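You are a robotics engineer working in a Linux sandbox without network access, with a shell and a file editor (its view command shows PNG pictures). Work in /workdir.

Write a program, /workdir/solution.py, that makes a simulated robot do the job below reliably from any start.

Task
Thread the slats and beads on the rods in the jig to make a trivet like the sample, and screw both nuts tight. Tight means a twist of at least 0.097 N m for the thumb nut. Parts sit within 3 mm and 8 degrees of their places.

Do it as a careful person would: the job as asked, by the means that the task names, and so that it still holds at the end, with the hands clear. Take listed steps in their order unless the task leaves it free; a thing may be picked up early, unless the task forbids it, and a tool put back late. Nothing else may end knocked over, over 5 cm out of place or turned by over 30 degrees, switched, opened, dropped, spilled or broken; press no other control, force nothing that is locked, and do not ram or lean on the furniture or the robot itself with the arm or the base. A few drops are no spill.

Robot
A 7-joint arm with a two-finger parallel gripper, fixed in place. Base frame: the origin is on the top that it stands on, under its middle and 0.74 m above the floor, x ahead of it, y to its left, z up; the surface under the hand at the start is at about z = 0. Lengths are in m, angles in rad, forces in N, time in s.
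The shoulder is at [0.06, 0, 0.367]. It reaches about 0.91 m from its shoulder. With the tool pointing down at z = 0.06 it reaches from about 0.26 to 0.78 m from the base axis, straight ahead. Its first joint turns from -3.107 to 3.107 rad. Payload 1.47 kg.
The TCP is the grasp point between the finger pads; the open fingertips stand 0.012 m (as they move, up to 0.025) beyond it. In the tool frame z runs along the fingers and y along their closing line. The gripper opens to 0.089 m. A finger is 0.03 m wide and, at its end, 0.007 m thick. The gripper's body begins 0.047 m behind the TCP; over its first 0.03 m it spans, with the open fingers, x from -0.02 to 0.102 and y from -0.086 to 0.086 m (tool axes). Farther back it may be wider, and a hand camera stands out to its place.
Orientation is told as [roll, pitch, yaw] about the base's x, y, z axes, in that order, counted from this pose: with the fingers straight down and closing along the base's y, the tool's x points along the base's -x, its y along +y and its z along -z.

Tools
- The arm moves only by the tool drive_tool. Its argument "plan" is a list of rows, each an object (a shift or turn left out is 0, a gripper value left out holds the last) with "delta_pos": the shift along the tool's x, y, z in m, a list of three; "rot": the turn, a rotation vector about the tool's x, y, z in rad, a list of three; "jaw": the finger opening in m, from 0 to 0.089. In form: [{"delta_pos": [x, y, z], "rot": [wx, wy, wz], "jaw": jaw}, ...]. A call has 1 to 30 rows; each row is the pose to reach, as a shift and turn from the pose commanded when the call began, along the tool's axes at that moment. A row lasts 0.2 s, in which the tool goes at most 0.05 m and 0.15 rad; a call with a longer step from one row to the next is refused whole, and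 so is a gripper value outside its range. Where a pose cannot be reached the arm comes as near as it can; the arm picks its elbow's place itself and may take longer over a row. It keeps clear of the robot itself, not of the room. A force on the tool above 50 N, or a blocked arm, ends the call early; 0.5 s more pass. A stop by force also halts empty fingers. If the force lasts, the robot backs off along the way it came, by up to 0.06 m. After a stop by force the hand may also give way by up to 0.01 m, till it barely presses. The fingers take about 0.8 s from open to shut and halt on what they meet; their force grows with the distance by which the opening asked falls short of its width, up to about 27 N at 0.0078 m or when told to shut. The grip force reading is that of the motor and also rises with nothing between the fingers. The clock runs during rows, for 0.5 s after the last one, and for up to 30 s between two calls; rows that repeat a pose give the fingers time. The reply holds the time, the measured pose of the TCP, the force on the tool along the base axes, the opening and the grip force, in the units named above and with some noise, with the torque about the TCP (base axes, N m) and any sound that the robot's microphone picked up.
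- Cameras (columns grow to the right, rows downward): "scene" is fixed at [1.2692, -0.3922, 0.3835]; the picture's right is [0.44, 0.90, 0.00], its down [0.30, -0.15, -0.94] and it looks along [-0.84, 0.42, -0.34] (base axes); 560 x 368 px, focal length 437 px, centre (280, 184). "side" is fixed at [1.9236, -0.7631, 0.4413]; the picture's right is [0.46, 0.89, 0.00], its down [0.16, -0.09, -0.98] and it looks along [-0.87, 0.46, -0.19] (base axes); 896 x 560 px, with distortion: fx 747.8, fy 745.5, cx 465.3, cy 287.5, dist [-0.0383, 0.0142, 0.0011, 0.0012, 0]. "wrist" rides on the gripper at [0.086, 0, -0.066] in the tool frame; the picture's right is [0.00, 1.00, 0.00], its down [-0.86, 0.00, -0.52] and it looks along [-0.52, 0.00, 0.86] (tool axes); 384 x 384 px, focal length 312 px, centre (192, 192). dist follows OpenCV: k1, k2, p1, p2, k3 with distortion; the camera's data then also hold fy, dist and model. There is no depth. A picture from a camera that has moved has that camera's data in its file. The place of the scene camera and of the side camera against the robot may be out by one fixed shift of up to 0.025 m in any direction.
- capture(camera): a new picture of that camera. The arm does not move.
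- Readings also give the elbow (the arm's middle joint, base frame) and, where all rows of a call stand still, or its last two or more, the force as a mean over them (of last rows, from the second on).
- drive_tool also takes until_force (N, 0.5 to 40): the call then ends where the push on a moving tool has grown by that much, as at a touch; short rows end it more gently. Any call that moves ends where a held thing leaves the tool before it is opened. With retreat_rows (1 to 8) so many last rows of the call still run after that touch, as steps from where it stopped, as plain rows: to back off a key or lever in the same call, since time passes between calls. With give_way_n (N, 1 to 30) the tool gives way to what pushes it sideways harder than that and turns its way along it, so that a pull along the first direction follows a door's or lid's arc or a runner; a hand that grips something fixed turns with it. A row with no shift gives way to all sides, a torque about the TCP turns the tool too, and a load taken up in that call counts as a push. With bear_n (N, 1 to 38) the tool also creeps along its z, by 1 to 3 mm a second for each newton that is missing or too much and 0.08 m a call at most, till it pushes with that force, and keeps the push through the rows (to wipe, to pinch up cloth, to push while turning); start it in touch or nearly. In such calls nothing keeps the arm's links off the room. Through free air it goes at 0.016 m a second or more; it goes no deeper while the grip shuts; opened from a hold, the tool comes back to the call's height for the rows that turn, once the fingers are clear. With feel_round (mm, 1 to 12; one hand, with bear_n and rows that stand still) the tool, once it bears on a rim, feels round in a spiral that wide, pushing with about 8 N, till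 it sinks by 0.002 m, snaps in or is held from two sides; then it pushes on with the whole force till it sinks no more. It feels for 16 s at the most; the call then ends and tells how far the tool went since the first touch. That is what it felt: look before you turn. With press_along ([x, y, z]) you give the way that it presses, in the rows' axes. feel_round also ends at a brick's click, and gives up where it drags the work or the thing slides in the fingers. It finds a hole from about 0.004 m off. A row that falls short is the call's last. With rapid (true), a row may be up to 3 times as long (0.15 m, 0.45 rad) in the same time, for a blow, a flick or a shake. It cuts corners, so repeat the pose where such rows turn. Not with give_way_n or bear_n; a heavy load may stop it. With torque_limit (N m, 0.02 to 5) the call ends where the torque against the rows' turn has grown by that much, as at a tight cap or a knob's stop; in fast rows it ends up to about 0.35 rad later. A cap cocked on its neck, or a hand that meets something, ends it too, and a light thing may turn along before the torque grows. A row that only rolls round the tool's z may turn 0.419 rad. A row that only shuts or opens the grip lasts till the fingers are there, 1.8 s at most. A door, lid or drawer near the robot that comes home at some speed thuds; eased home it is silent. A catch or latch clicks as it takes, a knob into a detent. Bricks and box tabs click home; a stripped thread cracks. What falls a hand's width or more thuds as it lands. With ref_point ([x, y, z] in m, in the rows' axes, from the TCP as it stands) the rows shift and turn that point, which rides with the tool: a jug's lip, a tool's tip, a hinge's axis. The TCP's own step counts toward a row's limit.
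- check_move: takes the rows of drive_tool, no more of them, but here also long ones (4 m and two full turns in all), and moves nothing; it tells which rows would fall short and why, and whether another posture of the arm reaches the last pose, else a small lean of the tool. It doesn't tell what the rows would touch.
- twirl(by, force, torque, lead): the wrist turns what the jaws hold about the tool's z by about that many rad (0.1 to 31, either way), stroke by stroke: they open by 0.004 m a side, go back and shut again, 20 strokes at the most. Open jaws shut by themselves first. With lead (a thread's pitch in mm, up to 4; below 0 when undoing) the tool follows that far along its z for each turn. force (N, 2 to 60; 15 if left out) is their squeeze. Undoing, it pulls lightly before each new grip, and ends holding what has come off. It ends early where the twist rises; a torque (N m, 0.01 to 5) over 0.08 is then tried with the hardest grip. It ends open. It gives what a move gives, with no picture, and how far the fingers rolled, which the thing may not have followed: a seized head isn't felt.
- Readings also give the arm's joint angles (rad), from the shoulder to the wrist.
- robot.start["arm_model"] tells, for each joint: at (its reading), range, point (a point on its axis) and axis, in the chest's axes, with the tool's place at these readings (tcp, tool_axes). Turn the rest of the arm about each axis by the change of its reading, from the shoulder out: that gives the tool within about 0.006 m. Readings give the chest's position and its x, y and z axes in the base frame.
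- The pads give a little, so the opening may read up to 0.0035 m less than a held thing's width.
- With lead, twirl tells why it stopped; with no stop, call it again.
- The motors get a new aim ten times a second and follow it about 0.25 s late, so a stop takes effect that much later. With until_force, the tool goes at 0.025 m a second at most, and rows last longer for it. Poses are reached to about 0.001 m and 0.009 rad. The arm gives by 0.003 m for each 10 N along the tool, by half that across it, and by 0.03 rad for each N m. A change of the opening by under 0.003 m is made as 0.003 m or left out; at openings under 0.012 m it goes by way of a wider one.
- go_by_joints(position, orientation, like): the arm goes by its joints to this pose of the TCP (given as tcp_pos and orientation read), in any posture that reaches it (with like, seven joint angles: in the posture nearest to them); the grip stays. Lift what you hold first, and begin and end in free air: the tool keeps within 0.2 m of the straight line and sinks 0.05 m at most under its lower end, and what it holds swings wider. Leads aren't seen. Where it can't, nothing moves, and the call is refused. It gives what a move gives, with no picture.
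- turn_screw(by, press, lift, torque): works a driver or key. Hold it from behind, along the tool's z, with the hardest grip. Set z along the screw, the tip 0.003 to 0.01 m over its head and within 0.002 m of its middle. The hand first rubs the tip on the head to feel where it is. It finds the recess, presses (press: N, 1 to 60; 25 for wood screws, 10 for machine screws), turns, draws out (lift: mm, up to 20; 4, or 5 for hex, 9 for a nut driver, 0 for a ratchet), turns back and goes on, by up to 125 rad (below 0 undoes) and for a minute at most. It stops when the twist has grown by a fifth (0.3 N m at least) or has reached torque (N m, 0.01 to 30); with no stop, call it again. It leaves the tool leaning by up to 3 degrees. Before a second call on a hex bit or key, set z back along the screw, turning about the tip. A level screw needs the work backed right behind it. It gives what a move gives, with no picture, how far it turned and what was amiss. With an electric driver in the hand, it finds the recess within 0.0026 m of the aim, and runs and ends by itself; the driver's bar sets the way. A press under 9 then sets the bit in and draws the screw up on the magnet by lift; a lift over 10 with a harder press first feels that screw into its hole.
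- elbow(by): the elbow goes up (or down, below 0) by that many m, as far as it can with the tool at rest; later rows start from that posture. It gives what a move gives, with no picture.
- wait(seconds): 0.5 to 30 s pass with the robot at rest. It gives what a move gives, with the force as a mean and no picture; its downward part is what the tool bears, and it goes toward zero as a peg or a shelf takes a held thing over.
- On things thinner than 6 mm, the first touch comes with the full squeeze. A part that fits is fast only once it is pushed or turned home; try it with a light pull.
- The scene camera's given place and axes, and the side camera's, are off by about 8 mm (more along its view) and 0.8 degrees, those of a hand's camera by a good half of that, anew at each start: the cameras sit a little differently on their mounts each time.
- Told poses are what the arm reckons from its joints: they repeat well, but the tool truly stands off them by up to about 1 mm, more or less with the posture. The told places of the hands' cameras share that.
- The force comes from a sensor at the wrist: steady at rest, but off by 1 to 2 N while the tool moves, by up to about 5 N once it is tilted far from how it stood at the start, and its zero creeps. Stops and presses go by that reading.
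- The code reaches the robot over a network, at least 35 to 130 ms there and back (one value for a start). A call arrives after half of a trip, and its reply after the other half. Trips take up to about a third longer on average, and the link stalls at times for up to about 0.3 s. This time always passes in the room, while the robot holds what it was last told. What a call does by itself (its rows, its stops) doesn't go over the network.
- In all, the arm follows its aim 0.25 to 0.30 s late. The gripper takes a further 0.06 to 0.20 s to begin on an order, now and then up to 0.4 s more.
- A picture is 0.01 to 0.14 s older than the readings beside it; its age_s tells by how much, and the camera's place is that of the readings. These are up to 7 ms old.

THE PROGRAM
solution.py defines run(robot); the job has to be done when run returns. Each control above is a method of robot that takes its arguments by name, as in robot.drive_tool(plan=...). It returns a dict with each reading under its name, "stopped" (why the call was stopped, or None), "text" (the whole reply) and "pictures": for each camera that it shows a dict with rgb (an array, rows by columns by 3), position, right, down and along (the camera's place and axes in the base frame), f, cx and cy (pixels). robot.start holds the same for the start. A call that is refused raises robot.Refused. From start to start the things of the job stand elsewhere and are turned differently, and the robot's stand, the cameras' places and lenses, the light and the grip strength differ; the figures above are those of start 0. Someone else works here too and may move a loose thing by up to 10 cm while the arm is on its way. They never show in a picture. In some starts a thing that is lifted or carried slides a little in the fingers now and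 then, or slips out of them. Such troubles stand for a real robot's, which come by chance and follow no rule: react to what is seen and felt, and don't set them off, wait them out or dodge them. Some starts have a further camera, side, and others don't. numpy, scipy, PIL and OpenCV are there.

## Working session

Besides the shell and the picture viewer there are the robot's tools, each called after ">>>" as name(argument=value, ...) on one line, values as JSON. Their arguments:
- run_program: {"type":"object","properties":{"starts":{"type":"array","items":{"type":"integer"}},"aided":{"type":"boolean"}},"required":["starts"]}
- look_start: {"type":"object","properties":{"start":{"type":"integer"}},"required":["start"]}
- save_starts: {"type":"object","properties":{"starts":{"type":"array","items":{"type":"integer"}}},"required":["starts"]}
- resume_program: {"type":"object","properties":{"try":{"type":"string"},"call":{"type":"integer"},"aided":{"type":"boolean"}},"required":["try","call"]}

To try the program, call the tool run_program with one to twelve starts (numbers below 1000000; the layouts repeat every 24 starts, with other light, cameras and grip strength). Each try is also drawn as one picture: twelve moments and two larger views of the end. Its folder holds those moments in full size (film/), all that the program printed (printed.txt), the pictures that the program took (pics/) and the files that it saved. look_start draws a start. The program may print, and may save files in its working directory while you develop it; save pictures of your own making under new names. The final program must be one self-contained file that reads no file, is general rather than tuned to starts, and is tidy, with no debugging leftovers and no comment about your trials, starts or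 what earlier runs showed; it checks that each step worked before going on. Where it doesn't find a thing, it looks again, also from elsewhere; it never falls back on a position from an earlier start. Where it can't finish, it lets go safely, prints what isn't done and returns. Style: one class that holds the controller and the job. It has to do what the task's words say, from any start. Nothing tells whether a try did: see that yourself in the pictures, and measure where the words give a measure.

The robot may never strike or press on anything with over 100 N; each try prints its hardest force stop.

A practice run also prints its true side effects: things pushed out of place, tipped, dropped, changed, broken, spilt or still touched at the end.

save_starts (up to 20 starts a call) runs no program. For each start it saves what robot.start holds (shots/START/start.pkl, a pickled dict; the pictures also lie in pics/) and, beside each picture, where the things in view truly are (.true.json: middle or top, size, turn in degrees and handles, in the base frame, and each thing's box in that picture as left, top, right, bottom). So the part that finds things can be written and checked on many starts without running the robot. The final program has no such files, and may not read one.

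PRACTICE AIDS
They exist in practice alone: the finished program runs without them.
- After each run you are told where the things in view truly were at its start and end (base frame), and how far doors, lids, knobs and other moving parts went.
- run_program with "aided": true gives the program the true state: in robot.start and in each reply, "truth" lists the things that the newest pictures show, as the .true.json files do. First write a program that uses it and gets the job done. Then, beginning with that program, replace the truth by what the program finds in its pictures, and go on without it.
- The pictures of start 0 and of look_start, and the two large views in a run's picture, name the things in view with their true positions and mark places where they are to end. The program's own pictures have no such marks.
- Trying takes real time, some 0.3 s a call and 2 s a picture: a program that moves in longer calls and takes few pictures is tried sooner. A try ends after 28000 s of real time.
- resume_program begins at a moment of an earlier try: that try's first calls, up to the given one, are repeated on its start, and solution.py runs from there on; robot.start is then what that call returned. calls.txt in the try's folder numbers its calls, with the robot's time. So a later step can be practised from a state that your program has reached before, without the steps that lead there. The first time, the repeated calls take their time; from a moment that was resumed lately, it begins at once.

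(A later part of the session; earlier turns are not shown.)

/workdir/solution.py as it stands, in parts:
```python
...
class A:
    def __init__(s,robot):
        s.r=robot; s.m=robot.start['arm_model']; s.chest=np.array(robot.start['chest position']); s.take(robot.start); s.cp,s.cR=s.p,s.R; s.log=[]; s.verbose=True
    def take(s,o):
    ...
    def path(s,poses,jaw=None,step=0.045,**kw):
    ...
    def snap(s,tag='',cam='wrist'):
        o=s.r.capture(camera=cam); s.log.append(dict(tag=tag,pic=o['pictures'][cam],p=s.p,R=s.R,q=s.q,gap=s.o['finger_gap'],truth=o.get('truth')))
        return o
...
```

View /workdir/view/a.png

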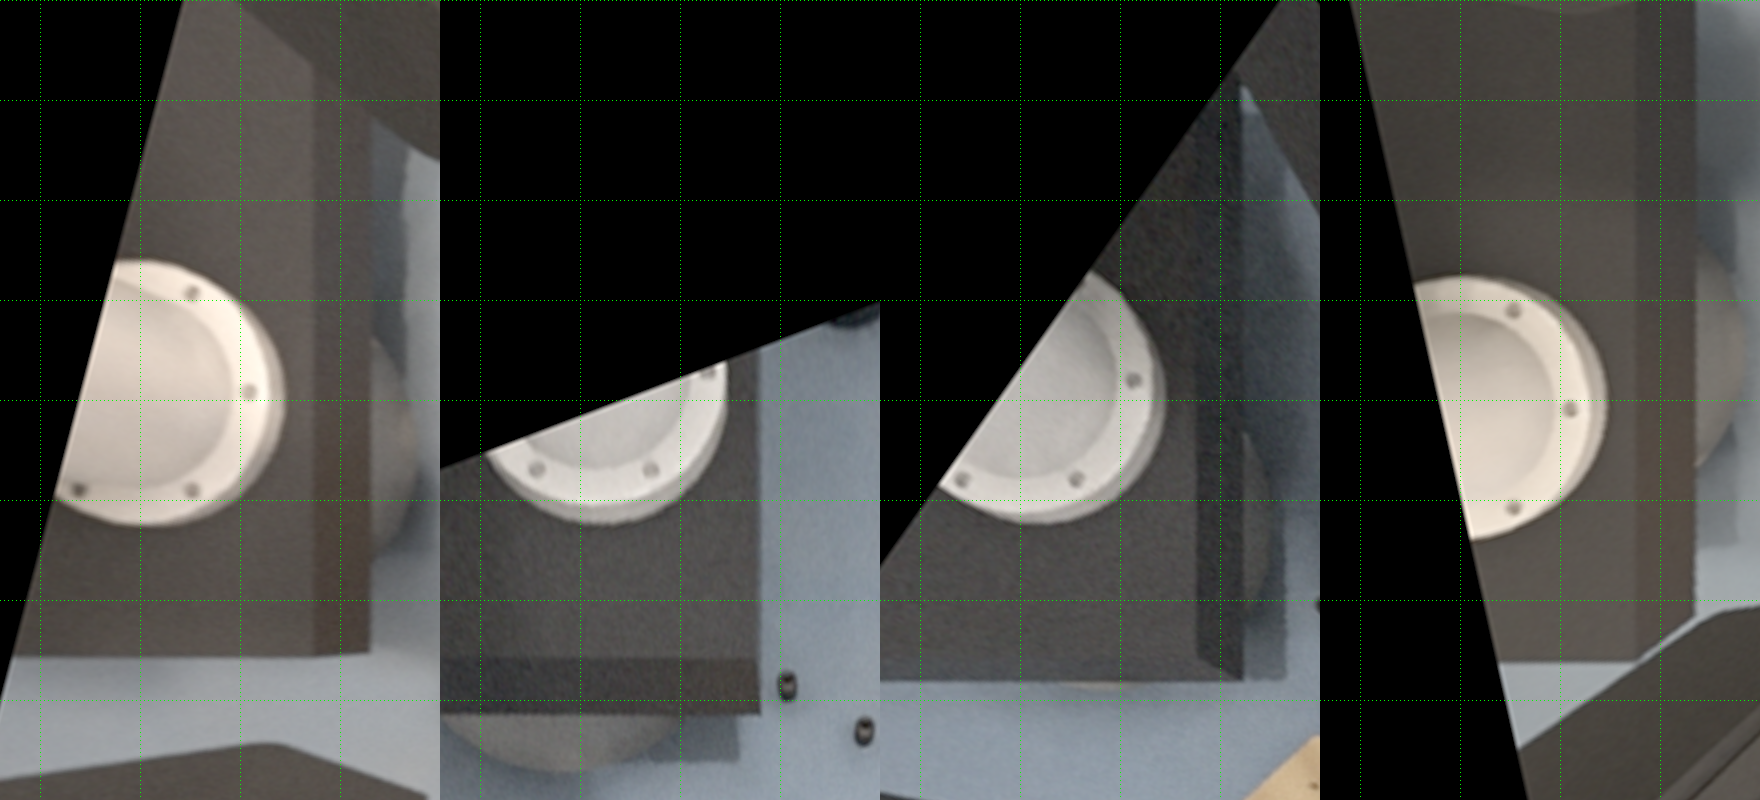

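```bash
cd /workdir; mkdir -p src; cat > src/a_head.py <<'E'
"""Build a trivet: thread beads and slats on the jig's two rods and screw on the nuts.

All measuring is done with the wrist camera, whose mount is first calibrated on
the beads. Each part is measured from close by, gripped, checked in the hand and
lowered on its rod under a force guard. Parts that lie awkwardly are first set
down upright on a clear spot. Units are m, rad and N, in the base frame.
"""
from itertools import product
from types import SimpleNamespace as Record

import cv2
import numpy as np
from scipy import ndimage
from scipy.optimize import least_squares
from scipy.spatial.transform import Rotation

UP = np.array([0.0, 0.0, 1.0])

# The robot.
SHOULDER = np.array([0.06, 0.0, 0.0])
ZERO_ORIENTATION = np.diag([-1.0, 1.0, -1.0])
CAMERA_PLACE = np.array([0.0865, 0.0, -0.0661])
CAMERA_TILT = np.arcsin(0.517)
CAMERA_AXES = Rotation.from_euler("zy", [np.pi / 2, -CAMERA_TILT]).as_matrix()
TIP = 0.025  # nearly shut fingertips, beyond the TCP
WIDE = 0.089
HAND_BOXES = np.array([  # lower and upper corners in tool axes
    [[-0.024, -0.052, -0.075], [0.024, 0.052, -0.047]],
    [[-0.038, -0.060, -0.150], [0.038, 0.060, -0.075]],
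    [[-0.055, -0.020, -0.120], [-0.030, 0.020, -0.075]],
    [[0.068, -0.015, -0.088], [0.105, 0.015, -0.052]],
    [[0.030, -0.008, -0.125], [0.080, 0.008, -0.075]],
    [[-0.045, -0.045, -0.300], [0.045, 0.045, -0.150]]])
PLATE = np.array([[-0.14, -0.13, 0.06], [0.14, 0.25, 0.10]])

# The kit. Round parts are given by their outline: (radius, height from the middle).
SLAT = np.array([0.153, 0.016, 0.015])
PROFILE = {
    "bead": [(0.0055, -0.0063), (0.007, -0.004), (0.007, 0.004), (0.0055, 0.0063)],
    "nut": [(0.0075, -0.0085), (0.0075, 0.002), (0.0065, 0.0055), (0.004, 0.0078),
            (0.001, 0.0085)]}
HEIGHT = {"bead": 0.0126, "nut": 0.017, "pale": SLAT[2], "dark": SLAT[2]}
WIDTH = {"bead": 0.014, "nut": 0.015, "pale": SLAT[1], "dark": SLAT[1]}
JIG = np.array([0.200, 0.070, 0.022])
FIRST_SLAT_TOP = 0.024
ROD_OFFSET = 0.048
ROD_RADIUS = 0.002
ROD_TOP = 0.174
LOW_WOOD = 0.012  # height of the peg board and of the rack
CRUISE = 0.235  # the hand and its load travel above this height


def turn(vector):
    """Rotation matrix of a rotation vector."""
    return cv2.Rodrigues(np.asarray(vector, float))[0]


def turn_vector(matrix):
    return Rotation.from_matrix(matrix).as_rotvec()


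def wrap(angle):
    return (angle + np.pi) % (2 * np.pi) - np.pi


def bearing(vector):
    return np.arctan2(vector[1], vector[0])


def norm(vector):
    return np.linalg.norm(vector, axis=-1)


def hand(heading, pitch=0.0, roll=0.0):
    """Tool axes with the camera toward heading; pitch swings the fingertips that way."""
    return (turn(heading * UP) @ turn([roll, 0, 0]) @ turn([0, -pitch, 0])
            @ np.diag([1.0, -1.0, -1.0]))


def lattice(low, high, step):
    """Points that fill a box, its corners included."""
    axes = [np.linspace(a, b, int(np.ceil((b - a) / step)) + 1) for a, b in zip(low, high)]
    return np.stack(np.meshgrid(*axes, indexing="ij"), -1).reshape(-1, 3)


def sample(image, pixels, method=cv2.INTER_LINEAR):
    """Values of an image at a two-dimensional array of pixel places; 0 outside."""
    pixels = np.asarray(pixels, np.float32)
    return cv2.remap(np.asarray(image, np.float32), pixels[..., 0], pixels[..., 1], method)


class TrivetMaker:
    """Controller and job. A part is a record of its kind, middle c and axes R."""

    def __init__(self, robot):
        self.robot = robot
        self.arm = {key: np.array(value) for key, value in robot.start["arm_model"].items()}
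        self.chest = np.array(robot.start["chest position"])
        self.read(robot.start)
        self.aim = (self.p, self.R)  # the pose last commanded
        self.mount = np.zeros(6)  # the camera's shift and turn on its mount
        self.camera_bias = None  # told camera places against told tool places
        self.table_colour = None
        self.wood_hue = 0.58
        self.jig = None
        self.rods = []
        self.scenery = np.zeros((0, 3))
        self.free_table = np.zeros((0, 3))
        self.loose = []
        self.held = None  # the part in the fingers, in tool axes
        self.stack = [FIRST_SLAT_TOP, FIRST_SLAT_TOP]  # height reached on each rod

E
cat > src/b_motion.py <<'E'
    # ------------------------------------------------------------------ motion

    def read(self, reply):
        self.p = np.array(reply["tcp_pos"])
        self.R = Rotation.from_euler("xyz", reply["orientation"]).as_matrix() @ ZERO_ORIENTATION
        self.joints = np.array(reply["joint angles"])
        self.gap = reply["finger_gap"]
        self.force = np.array(reply["ft_force"])
        self.reply = reply
        return reply

    def forward(self, joints):
        """Tool pose, joint axes and points on them for these joint angles."""
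        R, shift, axes, points = np.eye(3), self.chest, [], []
        for axis, point, angle in zip(self.arm["axis"], self.arm["point"], joints - self.arm["at"]):
            axes.append(R @ axis)
            points.append(R @ point + shift)
            R = R @ turn(axis * angle)
            shift = points[-1] - R @ point
        return R @ self.arm["tcp"] + shift, R @ self.arm["tool_axes"].T, np.array(axes), np.array(points)

    def posture(self, p, R):
        """Joint angles for a pose with the elbow up, or None where it is out of reach."""
        low, high = self.arm["range"].T + [[0.03], [-0.03]]
        low[3], low[6], high[6] = 0.47, low[6] + 0.15, high[6] - 0.15
        azimuth = bearing(p - SHOULDER)
        joints = np.array([azimuth, 0.3, 0, 1.7, 0, 1.1, wrap(azimuth - bearing(R[:, 0]))])
        for _ in range(30):
            at, axes_now, axes, points = self.forward(joints)
            error = np.r_[p - at, 0.3 * cv2.Rodrigues(R @ axes_now.T)[0][:, 0]]
            if norm(error) < 3e-4:
                return joints
            jacobian = np.vstack([np.cross(axes, at - points).T, 0.3 * axes.T])
            jacobian[:, 2] = 0
            step = jacobian.T @ np.linalg.solve(jacobian @ jacobian.T + 1e-4 * np.eye(6), error)
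            joints = np.clip(joints + step * min(1, 0.4 / abs(step).max()), low, high)
        return None

    def rows(self, poses):
        p0, R0 = self.aim
        return [{"delta_pos": (R0.T @ (p - p0)).tolist(), "rot": turn_vector(R0.T @ R).tolist()}
                for p, R in poses]

    def drive(self, waypoints, jaw=None, step=0.04, **guard):
        """Go straight from waypoint to waypoint. False if the arm stopped or fell short."""
        poses, (p0, R0) = [], self.aim
        for p, R in waypoints:
            spin = turn_vector(R0.T @ R)
            count = int(max(1, np.ceil(norm(p - p0) / step), np.ceil(norm(spin) / 0.14)))
            poses += [(p0 + (p - p0) * t, R0 @ turn(spin * t))
                      for t in np.arange(1, count + 1) / count]
            p0, R0 = p, R
        if not guard:
            poses.append(poses[-1])
        for first in range(0, len(poses), 30):
            batch = poses[first:first + 30]
            plan = self.rows(batch)
            if jaw is not None:
                plan[0]["jaw"] = jaw
            reply = self.read(self.robot.drive_tool(plan=plan, **guard))
            self.aim = batch[-1]
            if (reply["stopped"] or norm(self.p - self.aim[0]) > 0.005
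                    or norm(turn_vector(self.R.T @ self.aim[1])) > 0.04):
                self.aim = (self.p, self.R)
                return False
        return True

    def go(self, p, R=None, **options):
        return self.drive([(p, self.aim[1] if R is None else R)], **options)

    def set_jaw(self, opening):
        self.read(self.robot.drive_tool(plan=[{"jaw": opening}] * 2))

    def settle(self, p, R, tolerance=0.0004):
        """Go to a pose and take out the error that the joints' friction leaves."""
        self.go(p, R)
        for _ in range(3):
            error = p - self.p
            if norm(error[:2]) < tolerance:
                break
            self.go(self.aim[0] + 0.7 * error)

    def arc(self, start, end):
        """Waypoints between two poses that keep the last joint off its dead zone."""
        ends = []
        for p, R in (start, end):
            azimuth = bearing(p - SHOULDER)
            lean = np.cross(-UP, R[:, 2])
            lean *= np.arccos(np.clip(-R[2, 2], -1, 1)) / max(norm(lean), 1e-9)
            heading = wrap(bearing(turn(-lean) @ R[:, 0]) - azimuth)
            ends.append(np.r_[p, turn(-azimuth * UP) @ lean, heading])
        nearest = min(norm((p - SHOULDER)[:2]) for p, _ in (start, end))
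        count = int(max(1, np.ceil(norm(ends[1][:3] - ends[0][:3]) / 0.036),
                        np.ceil(norm(ends[1][3:] - ends[0][3:]) / 0.1)))
        waypoints = []
        for between in np.linspace(*ends, count + 1)[1:]:
            out = (between[:3] - SHOULDER) * [1, 1, 0]
            p = between[:3] + out * max(0, min(nearest, 0.3) / norm(out) - 1)
            waypoints.append((p, turn(bearing(out) * UP) @ turn(between[3:6]) @ hand(between[6])))
        return waypoints

    def way_out(self, p, R, exit_way):
        """The pose at cruising height that is reached from this one along exit_way."""
        points = np.vstack([self.finger_boxes(0.03), HAND_BOXES])
        points = np.vstack([lattice(low, high, 1.0) for low, high in points])
        if self.held:
            points = np.vstack([points, self.surface(self.held)])
        lowest = (points @ R.T)[:, 2].min() + p[2]
        return p + exit_way * max(0, CRUISE - lowest) / exit_way[2], R

    def travel(self, p, R, exit_way=UP, jaw=None):
        """Rise, cross over at cruising height and come down against exit_way to a pose."""
        up, over = self.way_out(*self.aim, self.exit_way), self.way_out(p, R, exit_way)
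        arrived = self.drive([up] + self.arc(up, over) + [(p, R)], jaw=jaw)
        if arrived or norm(self.p - p) < norm(self.p - up[0]):
            self.exit_way = exit_way
        return arrived

    def elbow_up(self):
        """Bring the arm into its plain posture, with the tool in free air."""
        joints = self.posture(*self.aim)
        if joints is None or abs(joints - self.joints).max() < 0.5:
            return
        orientation = Rotation.from_matrix(self.aim[1] @ ZERO_ORIENTATION.T).as_euler("xyz")
        try:
            self.read(self.robot.go_by_joints(position=self.aim[0].tolist(),
                                              orientation=orientation.tolist(), like=joints.tolist()))
        except self.robot.Refused:
            self.read(self.robot.elbow(by=0.3))
        self.aim = (self.p, self.R)

E
sed -i 's/        self.mount = np.zeros(6)  # the camera/        self.exit_way = UP  # the clear way up from there\n&/' src/a_head.py
cat > src/c_vision.py <<'E'
    # ------------------------------------------------------------------ pictures

    def look(self):
        """Take a wrist picture and return it as a view."""
        return self.view(self.robot.capture(camera="wrist")["pictures"]["wrist"])

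    def view(self, picture):
        """A picture's tool pose and colour maps, the colours taken relative to the table's."""
        axes = np.column_stack([picture["right"], picture["down"], picture["along"]])
        R = Rotation.from_matrix(axes @ CAMERA_AXES.T).as_matrix()
        p = picture["position"] - R @ CAMERA_PLACE
        if self.camera_bias is None:
            self.camera_bias = p - self.p
        colour = np.log(cv2.GaussianBlur(picture["rgb"].astype(np.float32), (0, 0), 0.7) + 4)
        if self.table_colour is None:
            lit = colour[colour.mean(-1) > np.log(50)]
            blue = lit[:, 2] - lit[:, 0]
            self.table_colour = np.median(lit[abs(blue - np.percentile(blue, 75)) < 0.06], 0)
        colour -= self.table_colour
        warm = colour[..., 0] - colour[..., 2]
        view = Record(p=p - self.camera_bias, R=R, f=picture["f"], gap=self.gap,
                      centre=np.array([picture["cx"], picture["cy"]]) - 0.5,
                      root=np.exp(colour / 2), light=np.exp(colour.mean(-1)), warm=warm,
                      hue=(colour[..., 1] - colour[..., 2]) / np.maximum(warm, 0.2))
        view.clear = self.unhidden(view)
        return view

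    def camera(self, view, mount=None):
        mount = self.mount if mount is None else mount
        return view.p + view.R @ (CAMERA_PLACE + mount[:3]), view.R @ CAMERA_AXES @ turn(mount[3:])

    def project(self, view, points, mount=None):
        place, axes = self.camera(view, mount)
        seen = (points - place) @ axes
        return view.f * seen[..., :2] / np.maximum(seen[..., 2:], 1e-3) + view.centre

    def ray(self, view, pixel):
        return self.camera(view)[1] @ np.r_[(pixel - view.centre) / view.f, 1]

    def on_level(self, view, pixel, z):
        place, ray = self.camera(view)[0], self.ray(view, pixel)
        return place + ray * (z - place[2]) / ray[2]

    @staticmethod
    def finger_boxes(gap):
        """Boxes round the fingers in tool axes, the two fingertips first."""
        tip = np.sqrt(0.055 ** 2 - (gap / 2 - 0.009) ** 2) - 0.030
        boxes = []
        for thickness, back, front in ((0.007, 0.040, 0), (0.012, 0.040, 0.012),
                                       (0.022, 0.055, 0.034), (0.040, 0.095, 0.050)):
            for side in (-1, 1):
                inner, outer = side * gap / 2, side * (gap / 2 + thickness)
                boxes.append([[-0.015, min(inner, outer), tip - back],
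                              [0.015, max(inner, outer), tip - front]])
        return np.array(boxes)

    def unhidden(self, view):
        """Mask of the pixels that the fingers do not cover."""
        mask = np.ones(view.light.shape, np.uint8)
        for low, high in self.finger_boxes(view.gap):
            pixels = self.project(view, lattice(low, high, 1.0) @ view.R.T + view.p)
            cv2.fillConvexPoly(mask, cv2.convexHull(pixels.round().astype(np.int32)), 0)
        mask[[0, -1]] = mask[:, [0, -1]] = 0
        return cv2.erode(mask, np.ones((5, 5), np.uint8)) > 0

    def mask(self, view, kind):
        hue = view.hue - self.wood_hue
        if kind == "dark":
            return (view.warm > 0.36) & (hue < -0.085) & (view.light > 0.2)
        if kind == "pale":
            return (view.warm > 0.55) & (hue > 0.032)
        if kind == "nut":
            return (view.warm > 0.5) & (hue > 0.07)
        if kind == "wood":
            return (view.warm > 0.5) & (hue > -0.085) & (hue < 0.032)
        if kind == "table":
            return (view.warm < 0.16) & (view.light > 0.3)
        size = int(view.f * 0.03 / self.camera(view)[0][2]) | 1
        around = cv2.morphologyEx(view.light, cv2.MORPH_CLOSE, np.ones((size, size), np.uint8))
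        return (view.light < 0.66 * around) & (view.hue * view.warm < 0.55)

    # ------------------------------------------------------------------ finding parts

    @staticmethod
    def shape(kind):
        """Corners of a part's outer shape in its own axes; z is along its holes."""
        if kind not in PROFILE:
            return lattice(-SLAT / 2, SLAT / 2, 1.0)
        angles = np.arange(24) * np.pi / 12
        return np.vstack([np.c_[r * np.cos(angles), r * np.sin(angles), np.full(24, z)]
                          for r, z in PROFILE[kind]])

    def surface(self, part):
        points = self.shape(part.kind) if part.kind in PROFILE else lattice(-SLAT / 2, SLAT / 2, 0.006)
        return points @ part.R.T + part.c

    def detect(self, view, kind):
        """Rough places of the parts of one kind in one view."""
        return self.detect_round(view, kind) if kind in PROFILE else self.detect_slats(view, kind)

    def detect_round(self, view, kind):
        mask = ndimage.binary_fill_holes(self.mask(view, kind)).astype(np.uint8)
        _, _, blobs, middles = cv2.connectedComponentsWithStats(mask)
        found = []
        for (_, _, width, height, area), middle in zip(blobs[1:], middles[1:]):
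            if area < 15 or not view.clear[int(middle[1]), int(middle[0])]:
                continue
            c = self.on_level(view, middle, HEIGHT[kind] / 2)
            outline = cv2.convexHull(self.project(view, c + self.shape(kind)).astype(np.float32))
            low, high = outline.min((0, 1)), outline.max((0, 1))
            if (0.5 < area / cv2.contourArea(outline) < 1.9
                    and (np.array([width, height]) < 1.5 * (high - low) + 1).all()
                    and low.min() > 2 and (high < np.array(mask.shape[::-1]) - 3).all()):
                found.append(Record(kind=kind, c=c, R=np.eye(3)))
        return found

    def detect_slats(self, view, kind, level=0.012):
        """Match a bar of a slat's size, at all angles, against the view laid flat."""
        middle = self.on_level(view, view.centre, level)
        steps = np.arange(-132, 133) * 0.0025
        plane = middle + np.stack([*np.meshgrid(steps, steps), np.zeros((265, 265))], -1)
        flat = sample(self.mask(view, kind), self.project(view, plane))
        x, y = np.meshgrid(steps[94:171], steps[94:171])
        angles, scores = np.arange(36) * np.pi / 36, []
        for angle in angles:
            along = abs(x * np.cos(angle) + y * np.sin(angle))
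            across = abs(y * np.cos(angle) - x * np.sin(angle))
            core = (along < 0.074) & (across < 0.005)
            sides = (along < 0.074) & (across > 0.019) & (across < 0.025)
            ends = (along > 0.085) & (along < 0.095) & (across < 0.005)
            bar = core / core.sum() - 0.7 * sides / sides.sum() - 0.5 * ends / ends.sum()
            scores.append(cv2.filter2D(flat, -1, bar.astype(np.float32), borderType=cv2.BORDER_CONSTANT))
        scores = np.array(scores)
        best, found = cv2.GaussianBlur(scores.max(0), (0, 0), 1), []
        while best.max() > 0.62:
            row, column = np.unravel_index(best.argmax(), best.shape)
            c, R = plane[row, column], turn(angles[scores[:, row, column].argmax()] * UP)
            found.append(Record(kind=kind, c=c - (level - 0.008) * UP, R=R))
            best[(abs((plane - c) @ R)[..., :2] < [0.1, 0.014]).all(-1)] = 0
        return found

    def outline(self, view, part, size=SLAT):
        """Points on a part's visible edges, in its own axes, and their normals in the picture."""
        if part.kind in PROFILE:
            corners = self.shape(part.kind)
            pixels = self.project(view, corners @ part.R.T + part.c).astype(np.float32)
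            ring = corners[cv2.convexHull(pixels, returnPoints=False)[:, 0]]
            edges, margin = zip(ring, np.roll(ring, -1, 0)), 0
        else:
            eye, edges, margin = (self.camera(view)[0] - part.c) @ part.R, [], 2.5
            for axis, *sides in product(range(3), (-1, 1), (-1, 1)):
                corner, along = np.roll([0, *sides], axis) * size / 2, np.eye(3)[axis] * size / 2
                if (np.sign(corner) * eye > size / 2).any():
                    edges.append((corner - along, corner + along))
        edges = np.array(list(edges))
        spans = np.diff(self.project(view, edges @ part.R.T + part.c), axis=1)[:, 0]
        points, normals = [], []
        for (a, b), span, length in zip(edges, spans, norm(spans)):
            if length > 2 * margin:
                count = int(np.clip(length / 2, 1, 50))
                t = (margin + (length - 2 * margin) * (np.arange(count) + 0.5) / count) / length
                points.append(a + np.outer(t, b - a))
                normals.append(np.tile([span[1] / length, -span[0] / length], (count, 1)))
        return np.vstack(points), np.vstack(normals)

    @staticmethod
    def nearest_edges(view, pixels, normals, reach, dark_inside):
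        """Offset in px and weight of the best edge along each normal, and which were in sight."""
        offsets = np.arange(-reach - 0.5, reach + 0.6, 0.25)
        lines = pixels[:, None] + normals[:, None] * offsets[:, None]
        sideways = normals[:, None, ::-1] * [0.7, -0.7]
        colours = sum(sample(view.root, lines + k * sideways, cv2.INTER_CUBIC) for k in (-1, 0, 1)) / 3
        change, offsets = colours[:, 4:] - colours[:, :-4], offsets[2:-2]
        strength = change.sum(-1) / 3 ** 0.5 if dark_inside else norm(change)
        best = (strength * np.exp(-0.5 * (offsets / reach) ** 2)).argmax(1)
        in_sight = sample(view.clear, lines).min(1) > 0.99
        weight = np.clip(strength[np.arange(len(best)), best] / 0.03, 0, 1)
        return offsets[best], weight * in_sight * (best > 0) * (best < len(offsets) - 1), in_sight

    def fit(self, part, views, freedom, reaches=(5, 4, 3, 2, 2, 2), size=SLAT):
        """Move a part's model till its edges lie on those in the views.

        freedom tells how far it may shift along and turn about its own axes. The result's
        match is the share of its edges that were found.
        """
        part = Record(**vars(part))
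        for reach in reaches:
            terms = []
            for view in views:
                own, normals = self.outline(view, part, size)
                points = own @ part.R.T + part.c
                pixels = self.project(view, points)
                slope = np.column_stack([((self.project(view, points + 1e-4 * axis) - pixels)
                                          * normals).sum(1) / 1e-4 for axis in part.R.T])
                edges = self.nearest_edges(view, pixels, normals, reach, part.kind == "bead")
                terms.append((np.c_[slope, np.cross(own, slope)] * freedom, *edges))
            slopes, offsets, weights, in_sight = (np.concatenate(term) for term in zip(*terms))
            step = np.zeros(6)
            for _ in range(4):
                trust = weights / (1 + ((offsets - slopes @ step) / (0.3 * reach)) ** 2)
                step = np.linalg.solve((slopes.T * trust) @ slopes + np.eye(6), (slopes.T * trust) @ offsets)
            part.c = part.c + part.R @ (step * freedom)[:3]
            part.R = part.R @ turn((step * freedom)[3:])
        close = np.exp(-0.5 * ((offsets - slopes @ step) / 0.6) ** 2)
        part.match = (weights * close).sum() / max(in_sight.sum(), 8)
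        return part

    def gather(self, views, kind, sightings):
        """Group the sightings of one kind by place; each group lists (view, part)."""
        groups = []
        for view, parts in zip(views, sightings):
            for part in parts:
                for group in groups:
                    first = group[0][1]
                    if (norm(np.mean([seen.c for _, seen in group], 0) - part.c) < 0.022
                            and group[-1][0] is not view
                            and (kind in PROFILE or abs(first.R[:, 0] @ part.R[:, 0]) > 0.97)):
                        group.append((view, part))
                        break
                else:
                    groups.append([(view, part)])
        return sorted(groups, key=len, reverse=True)

E
cat > src/d_survey.py <<'E'
    # ------------------------------------------------------------------ survey

    def table_bearing(self):
        """Direction of the blue table top, from the scene picture."""
        picture = self.robot.start["pictures"]["scene"]
        floor = lattice([-0.9, -0.9, 0], [0.9, 0.9, 0], 0.01)
        seen = (floor - picture["position"]) @ np.column_stack(
            [picture["right"], picture["down"], picture["along"]])
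        pixels = picture["f"] * seen[:, :2] / np.maximum(seen[:, 2:], 1e-3) + [picture["cx"], picture["cy"]]
        colour = sample(cv2.GaussianBlur(picture["rgb"], (0, 0), 1.5), pixels[None])[0] + 10
        usable = (colour.sum(1) > 40) & (norm(floor) > 0.45) & (norm(floor) < 0.9)
        blue = np.log(colour[usable, 2] / colour[usable, 0])
        return bearing(floor[usable][blue > np.percentile(blue, 92) - 0.13].mean(0))

    def jig_in(self, view):
        """The jig's first slat in a view: a dark slat with plain wood along both sides."""
        wood = self.mask(view, "wood") | self.mask(view, "pale")
        flanks = np.array([[x, y, 0] for x in np.linspace(-0.085, 0.085, 12) for y in (-0.025, 0.025)])
        beyond = flanks * [0.8, 2, 1]
        for slat in self.detect_slats(view, "dark", FIRST_SLAT_TOP):
            c = np.r_[slat.c[:2], FIRST_SLAT_TOP]
            share = [sample(wood, self.project(view, points @ slat.R.T + c)[None]).mean()
                     for points in (flanks, beyond)]
            if share[0] > 0.8 and share[1] < 0.55:
                outward = slat.R[:, 0] @ (c - SHOULDER) > 0
                return Record(kind="dark", c=c, R=slat.R @ turn(0 * UP if outward else np.pi * UP))
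        return None

    def find_jig(self):
        """Look down on the table from high up till the jig is in view."""
        middle = self.table_bearing() - 0.12
        self.go(np.r_[self.p[:2], 0.42])
        for swing, radius in ((0, 0.42), (-0.4, 0.42), (0.3, 0.42), (0, 0.6), (-0.8, 0.42)):
            self.travel(turn((middle + swing) * UP) @ [radius, 0, 0.42], hand(middle + swing, CAMERA_TILT))
            self.elbow_up()
            self.table_colour = None
            view = self.look()
            self.jig = self.jig_in(view)
            if self.jig:
                return view
        raise RuntimeError("the jig was not found")

    def overview(self, shift=0.0):
        """Views of the whole working area, from different sides."""
        facing = bearing(self.jig.c)
        views = []
        for x, y, z, heading, pitch in (
                (0.34, -0.12, 0.33, -0.5, 0.15), (0.34, 0.10, 0.33, 0.3, 0.15),
                (0.50, 0.12, 0.34, 0.9, 0.35), (0.72, 0.13, 0.34, 0.2, 0.54),
                (0.76, 0.00, 0.34, 0.0, 0.60), (0.72, -0.12, 0.34, -0.2, 0.54),
                (0.50, -0.12, 0.34, -0.9, 0.35)):
            self.travel(turn(facing * UP) @ [x + shift, y - shift, z - abs(shift)],
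                        hand(facing + heading, pitch), jaw=WIDE)
            views.append(self.look())
        return views

    def jig_views(self, poses):
        views = []
        for x, y, z, heading in poses:
            self.travel(self.jig.c * [1, 1, 0] + self.jig.R @ [x, y, z],
                        hand(bearing(self.jig.R[:, 0]) + heading))
            views.append(self.look())
        return views

    def calibrate(self, views):
        """Find the camera's place on the hand from beads that several views show."""
        sightings = [[self.fit_across(bead, view) for bead in self.detect(view, "bead")] for view in views]
        groups = [group for group in self.gather(views, "bead", sightings) if len(group) >= 3]
        if len(groups) < 4:
            raise RuntimeError("too few beads were seen to calibrate the camera")
        pixels = [[self.project(view, bead.c) for view, bead in group] for group in groups]

        def misfit(values):
            mount, beads = values[:6], values[6:].reshape(-1, 3)
            errors = [self.project(view, c, mount) - pixel
                      for c, group, seen in zip(beads, groups, pixels)
                      for (view, _), pixel in zip(group, seen)]
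            return np.concatenate(errors + [mount / 0.05])

        values = np.concatenate([self.mount] + [np.mean([bead.c for _, bead in group], 0) for group in groups])
        for loss, scale in (("soft_l1", 1.0), ("cauchy", 0.3)):
            values = least_squares(misfit, values, loss=loss, f_scale=scale, x_scale=0.001, max_nfev=40).x
        if np.median(abs(misfit(values))) > 0.4:
            raise RuntimeError("the camera's calibration does not fit the pictures")
        self.mount = values[:6]
        for view in views:
            view.clear = self.unhidden(view)

    def fit_across(self, part, view):
        """Fit a part to one view without changing its height."""
        return self.fit(part, [view], [0.01, 0.01, 0, 0, 0, 0], (3, 2, 2))

    def measure_rod(self, guess, views):
        """Place of an upright rod from the sideways offsets of its two edges in each view."""
        offsets = np.arange(-60, 61) * 1e-4
        heights = np.linspace(0.09, ROD_TOP - 0.006, 60)
        lines = []
        for view in views:
            across = np.cross(guess - self.camera(view)[0], UP)
            across /= norm(across)
            pixels = self.project(view, guess + heights[:, None, None] * UP + offsets[:, None] * across)
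            in_sight = sample(view.clear, pixels).min(1) > 0.99
            if in_sight.sum() < 20:
                continue
            colours = sample(view.root, pixels[in_sight], cv2.INTER_CUBIC)
            change = np.minimum(norm(colours[:, 6:] - colours[:, :-6]), 0.12).mean(0)
            span = round(2 * ROD_RADIUS / 1e-4)
            both = ndimage.gaussian_filter1d(change[span:] * change[:-span], 2)
            lines.append(np.r_[across[:2], (both.argmax() - (len(both) - 1) / 2) * 1e-4])
        lines = np.array(lines)
        if len(lines) < 3:
            raise RuntimeError("a rod is not in sight")
        result = least_squares(lambda shift: lines[:, :2] @ shift - lines[:, 2], np.zeros(2),
                               loss="soft_l1", f_scale=2e-4, x_scale=1e-3)
        return guess + np.r_[result.x, 0]

    def measure_jig(self, views, close_views):
        top = np.array([*SLAT[:2], 0.002])
        self.jig = self.jig_in(views[0]) or self.jig
        slat = Record(kind="dark", c=self.jig.c - 0.001 * UP, R=self.jig.R)
        slat = self.fit(slat, views, [0.01, 0.01, 0.003, 0, 0, 0.1], size=top)
        guesses = [slat.c * [1, 1, 0] + side * ROD_OFFSET * slat.R[:, 0] for side in (-1, 1)]
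        rods = [self.measure_rod(guess, close_views) for guess in guesses]
        if slat.match < 0.4 or max(norm(np.subtract(rods, guesses))) > 0.0025:
            raise RuntimeError("the rods were not found on the jig")
        self.rods = rods
        self.jig = Record(kind="dark", c=np.mean(rods, 0), R=turn(bearing(rods[1] - rods[0]) * UP))

    def list_parts(self, views):
        """All loose parts that the views agree on, the best seen first."""
        self.loose = []
        for kind in HEIGHT:
            for group in self.gather(views, kind, [self.detect(view, kind) for view in views]):
                part = Record(kind=kind, c=np.mean([seen.c for _, seen in group], 0), R=group[0][1].R)
                if len(group) > 1:
                    freedom = [0.01] * 3 + ([0, 0, 0] if kind in PROFILE else [0, 0.1, 0.1])
                    part = self.fit(part, [view for view, _ in group], freedom)
                else:
                    part.match = 0.3
                part.seen, part.upright, part.failures = len(group), True, 0
                if -0.004 < part.c[2] < 0.035 and part.match > 0.25 and not self.on_jig(part):
                    self.loose.append(part)

    def on_jig(self, part):
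        return (abs((part.c - self.jig.c) @ self.jig.R)[:2] < [0.085, 0.012]).all()

    def share(self, views, masks, points):
        """For each point: the share of the views that show it in their mask, and their number."""
        hits, counts = np.zeros(len(points)), np.zeros(len(points))
        for view, mask in zip(views, masks):
            column, row = self.project(view, points).round().clip(0, len(mask) - 1).astype(int).T
            counts += view.clear[row, column]
            hits += (view.clear & mask)[row, column]
        return hits / np.maximum(counts, 1), counts

    def map_scenery(self, views):
        """Points on what stands about, and the bare places of the table."""
        low, high = self.jig.c - [0.55, 0.55, 0], self.jig.c + [0.55, 0.55, 0]
        level = lattice(low, high, 0.003)
        bare, counts = self.share(views, [self.mask(view, "table") for view in views], level)
        self.free_table = level[(bare > 0.7) & (counts >= 2)]

        level = level + LOW_WOOD * UP
        wood, _ = self.share(views, [view.warm > 0.55 for view in views], level)
        flat = level[wood > 0.6]
        for part in self.loose:
            if part.c[2] < 0.0135 or part.kind not in PROFILE:
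                reach = [0.012, 0.012] if part.kind in PROFILE else SLAT[:2] / 2 + 0.005
                flat = flat[(abs((flat - part.c) @ part.R)[:, :2] > reach).any(1)]

        space = lattice(low + 0.05 * UP, high + 0.22 * UP, 0.008)
        masks = [(self.mask(view, "dark") | self.mask(view, "pale") | (view.light < 0.3)) for view in views]
        masks = [cv2.morphologyEx(mask.astype(np.uint8), cv2.MORPH_CLOSE, np.ones((5, 5))) > 0 for mask in masks]
        solid, counts = self.share(views, masks, space)
        tall = space[(solid > 0.8) & (counts >= 3)]
        tall = tall[(tall[:, :2] < PLATE[0, :2] - 0.04).any(1) | (tall[:, :2] > PLATE[1, :2] + 0.04).any(1)]

        block = lattice(JIG * [-0.5, -0.5, 1], JIG * [0.5, 0.5, 1], 0.004) @ self.jig.R.T + self.jig.c
        column = lattice([0.01, -0.05, 0.1], [0.11, 0.05, 0.4], 0.015)
        self.scenery = np.vstack([flat, tall, block, lattice(*PLATE, 0.01), column])

    def survey(self):
        """Calibrate the camera, measure the jig, and map the parts and the scenery."""
        views = [self.find_jig()] + self.overview()
        wood = [view.hue[cv2.erode((view.warm > 0.55).astype(np.uint8), np.ones((15, 15))) > 0] for view in views]
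        self.wood_hue = np.median(np.concatenate(wood))
        views += self.jig_views([(0, -0.03, 0.27, -1.7), (0, 0.03, 0.27, 1.7)])
        close_views = self.jig_views([(-0.01, 0.055, 0.25, 0), (-0.10, 0.055, 0.25, 0),
                                      (-0.10, -0.055, 0.25, 0), (-0.01, -0.055, 0.25, 0)])
        self.calibrate(views + close_views)
        self.measure_jig(views, close_views + views[-2:])
        self.list_parts(views + close_views)
        self.map_scenery(views + close_views)

E
cat > dev/rec.py <<'E'


import pickle as _pickle, time as _time
class _Rec:
    """dev only: records every call"""
    def __init__(s, robot):
        s._r = robot; s.start = robot.start; s.Refused = robot.Refused
        s.log = [('start', {}, s._pack(robot.start))]
    def _pack(s, o):
        o = dict(o); o['pictures'] = {k: {**v, 'rgb': cv2.imencode('.png', v['rgb'])[1]} for k, v in o.get('pictures', {}).items() if k != 'side'}
        return o
    def __getattr__(s, name):
        def f(**kw):
            o = getattr(s._r, name)(**kw); s.log.append((name, kw, s._pack(o))); return o
        return f
    def save(s): _pickle.dump(s.log, open('rec.pkl', 'wb'))
_notes = []
def note(*a):
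    with np.printoptions(precision=2, suppress=True, linewidth=200): _notes.append(' '.join(str(x) for x in a))
def _run(robot, body):
    r = _Rec(robot); m = TrivetMaker(r); m.rec = r
    try: body(m)
    except Exception:
        import traceback; note(traceback.format_exc()); print('EXC', traceback.format_exc()[-300:])
    finally:
        r.save(); open('notes.txt', 'w').write('\n'.join(_notes) + '\n')
E
cat > dev/replay.py <<'E'
import sys,pickle,cv2,numpy as np,glob,importlib.util
sys.path.insert(0,'/workdir/dev')
def load_src():
    src=''.join(open(f).read() for f in sorted(glob.glob('/workdir/src/[a-y]_*.py')))
    open('/tmp/sol_dev.py','w').write(src)
    sp=importlib.util.spec_from_file_location('sol','/tmp/sol_dev.py');m=importlib.util.module_from_spec(sp);sp.loader.exec_module(m);return m
def unpack(o):
    o=dict(o);o['pictures']={k:{**v,'rgb':cv2.imdecode(v['rgb'],1)} for k,v in o['pictures'].items()};return o
class Replay:
    Refused=KeyError
    def __init__(s,run):
        s.log=pickle.load(open(f'/workdir/runs/{run}/rec.pkl','rb'));s.start=unpack(s.log[0][2]);s.i=0
    def __getattr__(s,name):
        def f(**kw):
            s.i+=1
            if s.i>=len(s.log) or s.log[s.i][0]!=name: raise EOFError(f'replay diverged at {s.i}: {name}')
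            return unpack(s.log[s.i][2])
        return f
E
cat > dev/mk.sh <<'E'
#!/bin/bash
# build solution.py from src (+ optional experiment file)
cd /workdir
if [ -n "$1" ]; then cat src/[a-y]_*.py dev/rec.py $1 > solution.py; else cat src/*.py > solution.py; fi
python3 -m py_compile solution.py
E
chmod +x dev/mk.sh
cat > dev/e1.py <<'E'
def body(m):
    m.survey()
    note('mount',m.mount*1000,'rods',m.rods[0]*1000,m.rods[1]*1000)
    for p in m.loose: note(p.kind,p.c*1000,p.seen,round(p.match,2))
def run(robot): _run(robot,body)
E
dev/mk.sh dev/e1.py; python3 -c "
import sys;sys.path.insert(0,'dev')
from replay import *
S=load_src();print(S.CAMERA_AXES.T.round(3))"
```

```text
[[ 0.     1.     0.   ]
 [-0.856  0.    -0.517]
 [-0.517  0.     0.856]]
```

>>> run_program(starts=[0,12], aided=true)

```text
start 0: the program ran to its end; ended at 50 s after 30 calls; force stops 0; side effects: none; picture: runs/007_start0/film.png
truly, at the start (base frame, m): black bead middle [0.456, 0.018, 0.006], turned 8.0 degrees; pale slat middle [0.704, -0.054, 0.008], turned 92.0 degrees; black bead middle [0.41, 0.212, 0.006], turned -3.0 degrees; black bead middle [0.482, 0.194, 0.006], turned -43.0 degrees; dark slat middle [0.794, -0.06, 0.014], turned 118.0 degrees; black bead middle [0.604, 0.22, 0.006], turned -6.0 degrees; black bead middle [0.52, 0.158, 0.006], turned 45.0 degrees; pale slat middle [0.892, -0.053, 0.017], turned -107.0 degrees; black bead middle [0.399, -0.101, 0.006], turned -10.0 degrees; black bead middle [0.578, -0.063, 0.006], turned -160.0 degrees; dark slat middle [0.86, 0.115, 0.015], turned -68.0 degrees; black bead middle [0.656, -0.008, 0.006], turned 95.0 degrees; black bead middle [0.53, -0.012, 0.006], turned 117.0 degrees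; pale slat middle [0.744, 0.219, 0.008], turned 18.0 degrees; thumb nut middle [0.64, 0.239, 0.009], turned -168.0 degrees; thumb nut middle [0.637, -0.043, 0.009], turned 109.0 degrees
truly, at the end (base frame, m): black bead middle [0.251, 0.092, 0.006], turned 66.0 degrees; black bead middle [0.456, 0.018, 0.006], turned 8.0 degrees; pale slat middle [0.704, -0.054, 0.008], turned 92.0 degrees; black bead middle [0.41, 0.212, 0.006], turned -3.0 degrees; black bead middle [0.482, 0.194, 0.006], turned -43.0 degrees; dark slat middle [0.794, -0.06, 0.014], turned 118.0 degrees; black bead middle [0.604, 0.22, 0.006], turned -6.0 degrees; black bead middle [0.52, 0.158, 0.006], turned 45.0 degrees; pale slat middle [0.892, -0.053, 0.017], turned -107.0 degrees; black bead middle [0.399, -0.101, 0.006], turned -10.0 degrees; black bead middle [0.578, -0.063, 0.006], turned -160.0 degrees; dark slat middle [0.86, 0.115, 0.015], turned -68.0 degrees; black bead middle [0.656, -0.008, 0.006], turned 95.0 degrees; black bead middle [0.53, -0.012, 0.006], turned 117.0 degrees; pale slat middle [0.744, 0.219, 0.008], turned 18.0 degrees; thumb nut middle [0.64, 0.239, 0.009], turned -168.0 degrees

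start 12: the program ran to its end; ended at 52 s after 31 calls; force stops 0; side effects: none; picture: runs/007_start12/film.png
truly, at the start (base frame, m): black bead middle [0.406, -0.399, 0.006], turned 161.0 degrees; black bead middle [0.441, -0.438, 0.006], turned -172.0 degrees; pale slat middle [0.318, -0.408, 0.008], turned -35.0 degrees; black bead middle [0.259, 0.001, 0.006], turned -6.0 degrees; black bead middle [0.493, -0.235, 0.006], turned 147.0 degrees; dark slat middle [0.64, -0.268, 0.008], turned 127.0 degrees; black bead middle [0.43, -0.135, 0.006], turned -121.0 degrees; black bead middle [0.48, -0.46, 0.006], turned -81.0 degrees; pale slat middle [0.545, -0.574, 0.013], turned -23.0 degrees; black bead middle [0.32, -0.297, 0.006], turned 55.0 degrees; black bead middle [0.545, -0.406, 0.006], turned 174.0 degrees; dark slat middle [0.658, -0.475, 0.018], turned 115.0 degrees; black bead middle [0.393, -0.36, 0.006], turned -138.0 degrees; black bead middle [0.424, -0.088, 0.006], turned 152.0 degrees; pale slat middle [0.742, -0.254, 0.008], turned -45.0 degrees; thumb nut middle [0.254, -0.309, 0.009], turned -40.0 degrees
truly, at the end (base frame, m): black bead middle [0.406, -0.399, 0.006], turned 161.0 degrees; black bead middle [0.441, -0.438, 0.006], turned -172.0 degrees; pale slat middle [0.318, -0.408, 0.008], turned -35.0 degrees; black bead middle [0.259, 0.001, 0.006], turned -6.0 degrees; black bead middle [0.493, -0.235, 0.006], turned 147.0 degrees; dark slat middle [0.64, -0.268, 0.008], turned 127.0 degrees; black bead middle [0.43, -0.135, 0.006], turned -121.0 degrees; black bead middle [0.48, -0.46, 0.006], turned -81.0 degrees; pale slat middle [0.545, -0.574, 0.013], turned -23.0 degrees; black bead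 middle [0.32, -0.297, 0.006], turned 55.0 degrees; black bead middle [0.545, -0.406, 0.006], turned 174.0 degrees; dark slat middle [0.658, -0.475, 0.018], turned 115.0 degrees; black bead middle [0.393, -0.36, 0.006], turned -138.0 degrees; black bead middle [0.424, -0.088, 0.006], turned 152.0 degrees; pale slat middle [0.742, -0.254, 0.008], turned -45.0 degrees; thumb nut middle [0.254, -0.309, 0.009], turned -40.0 degrees
```

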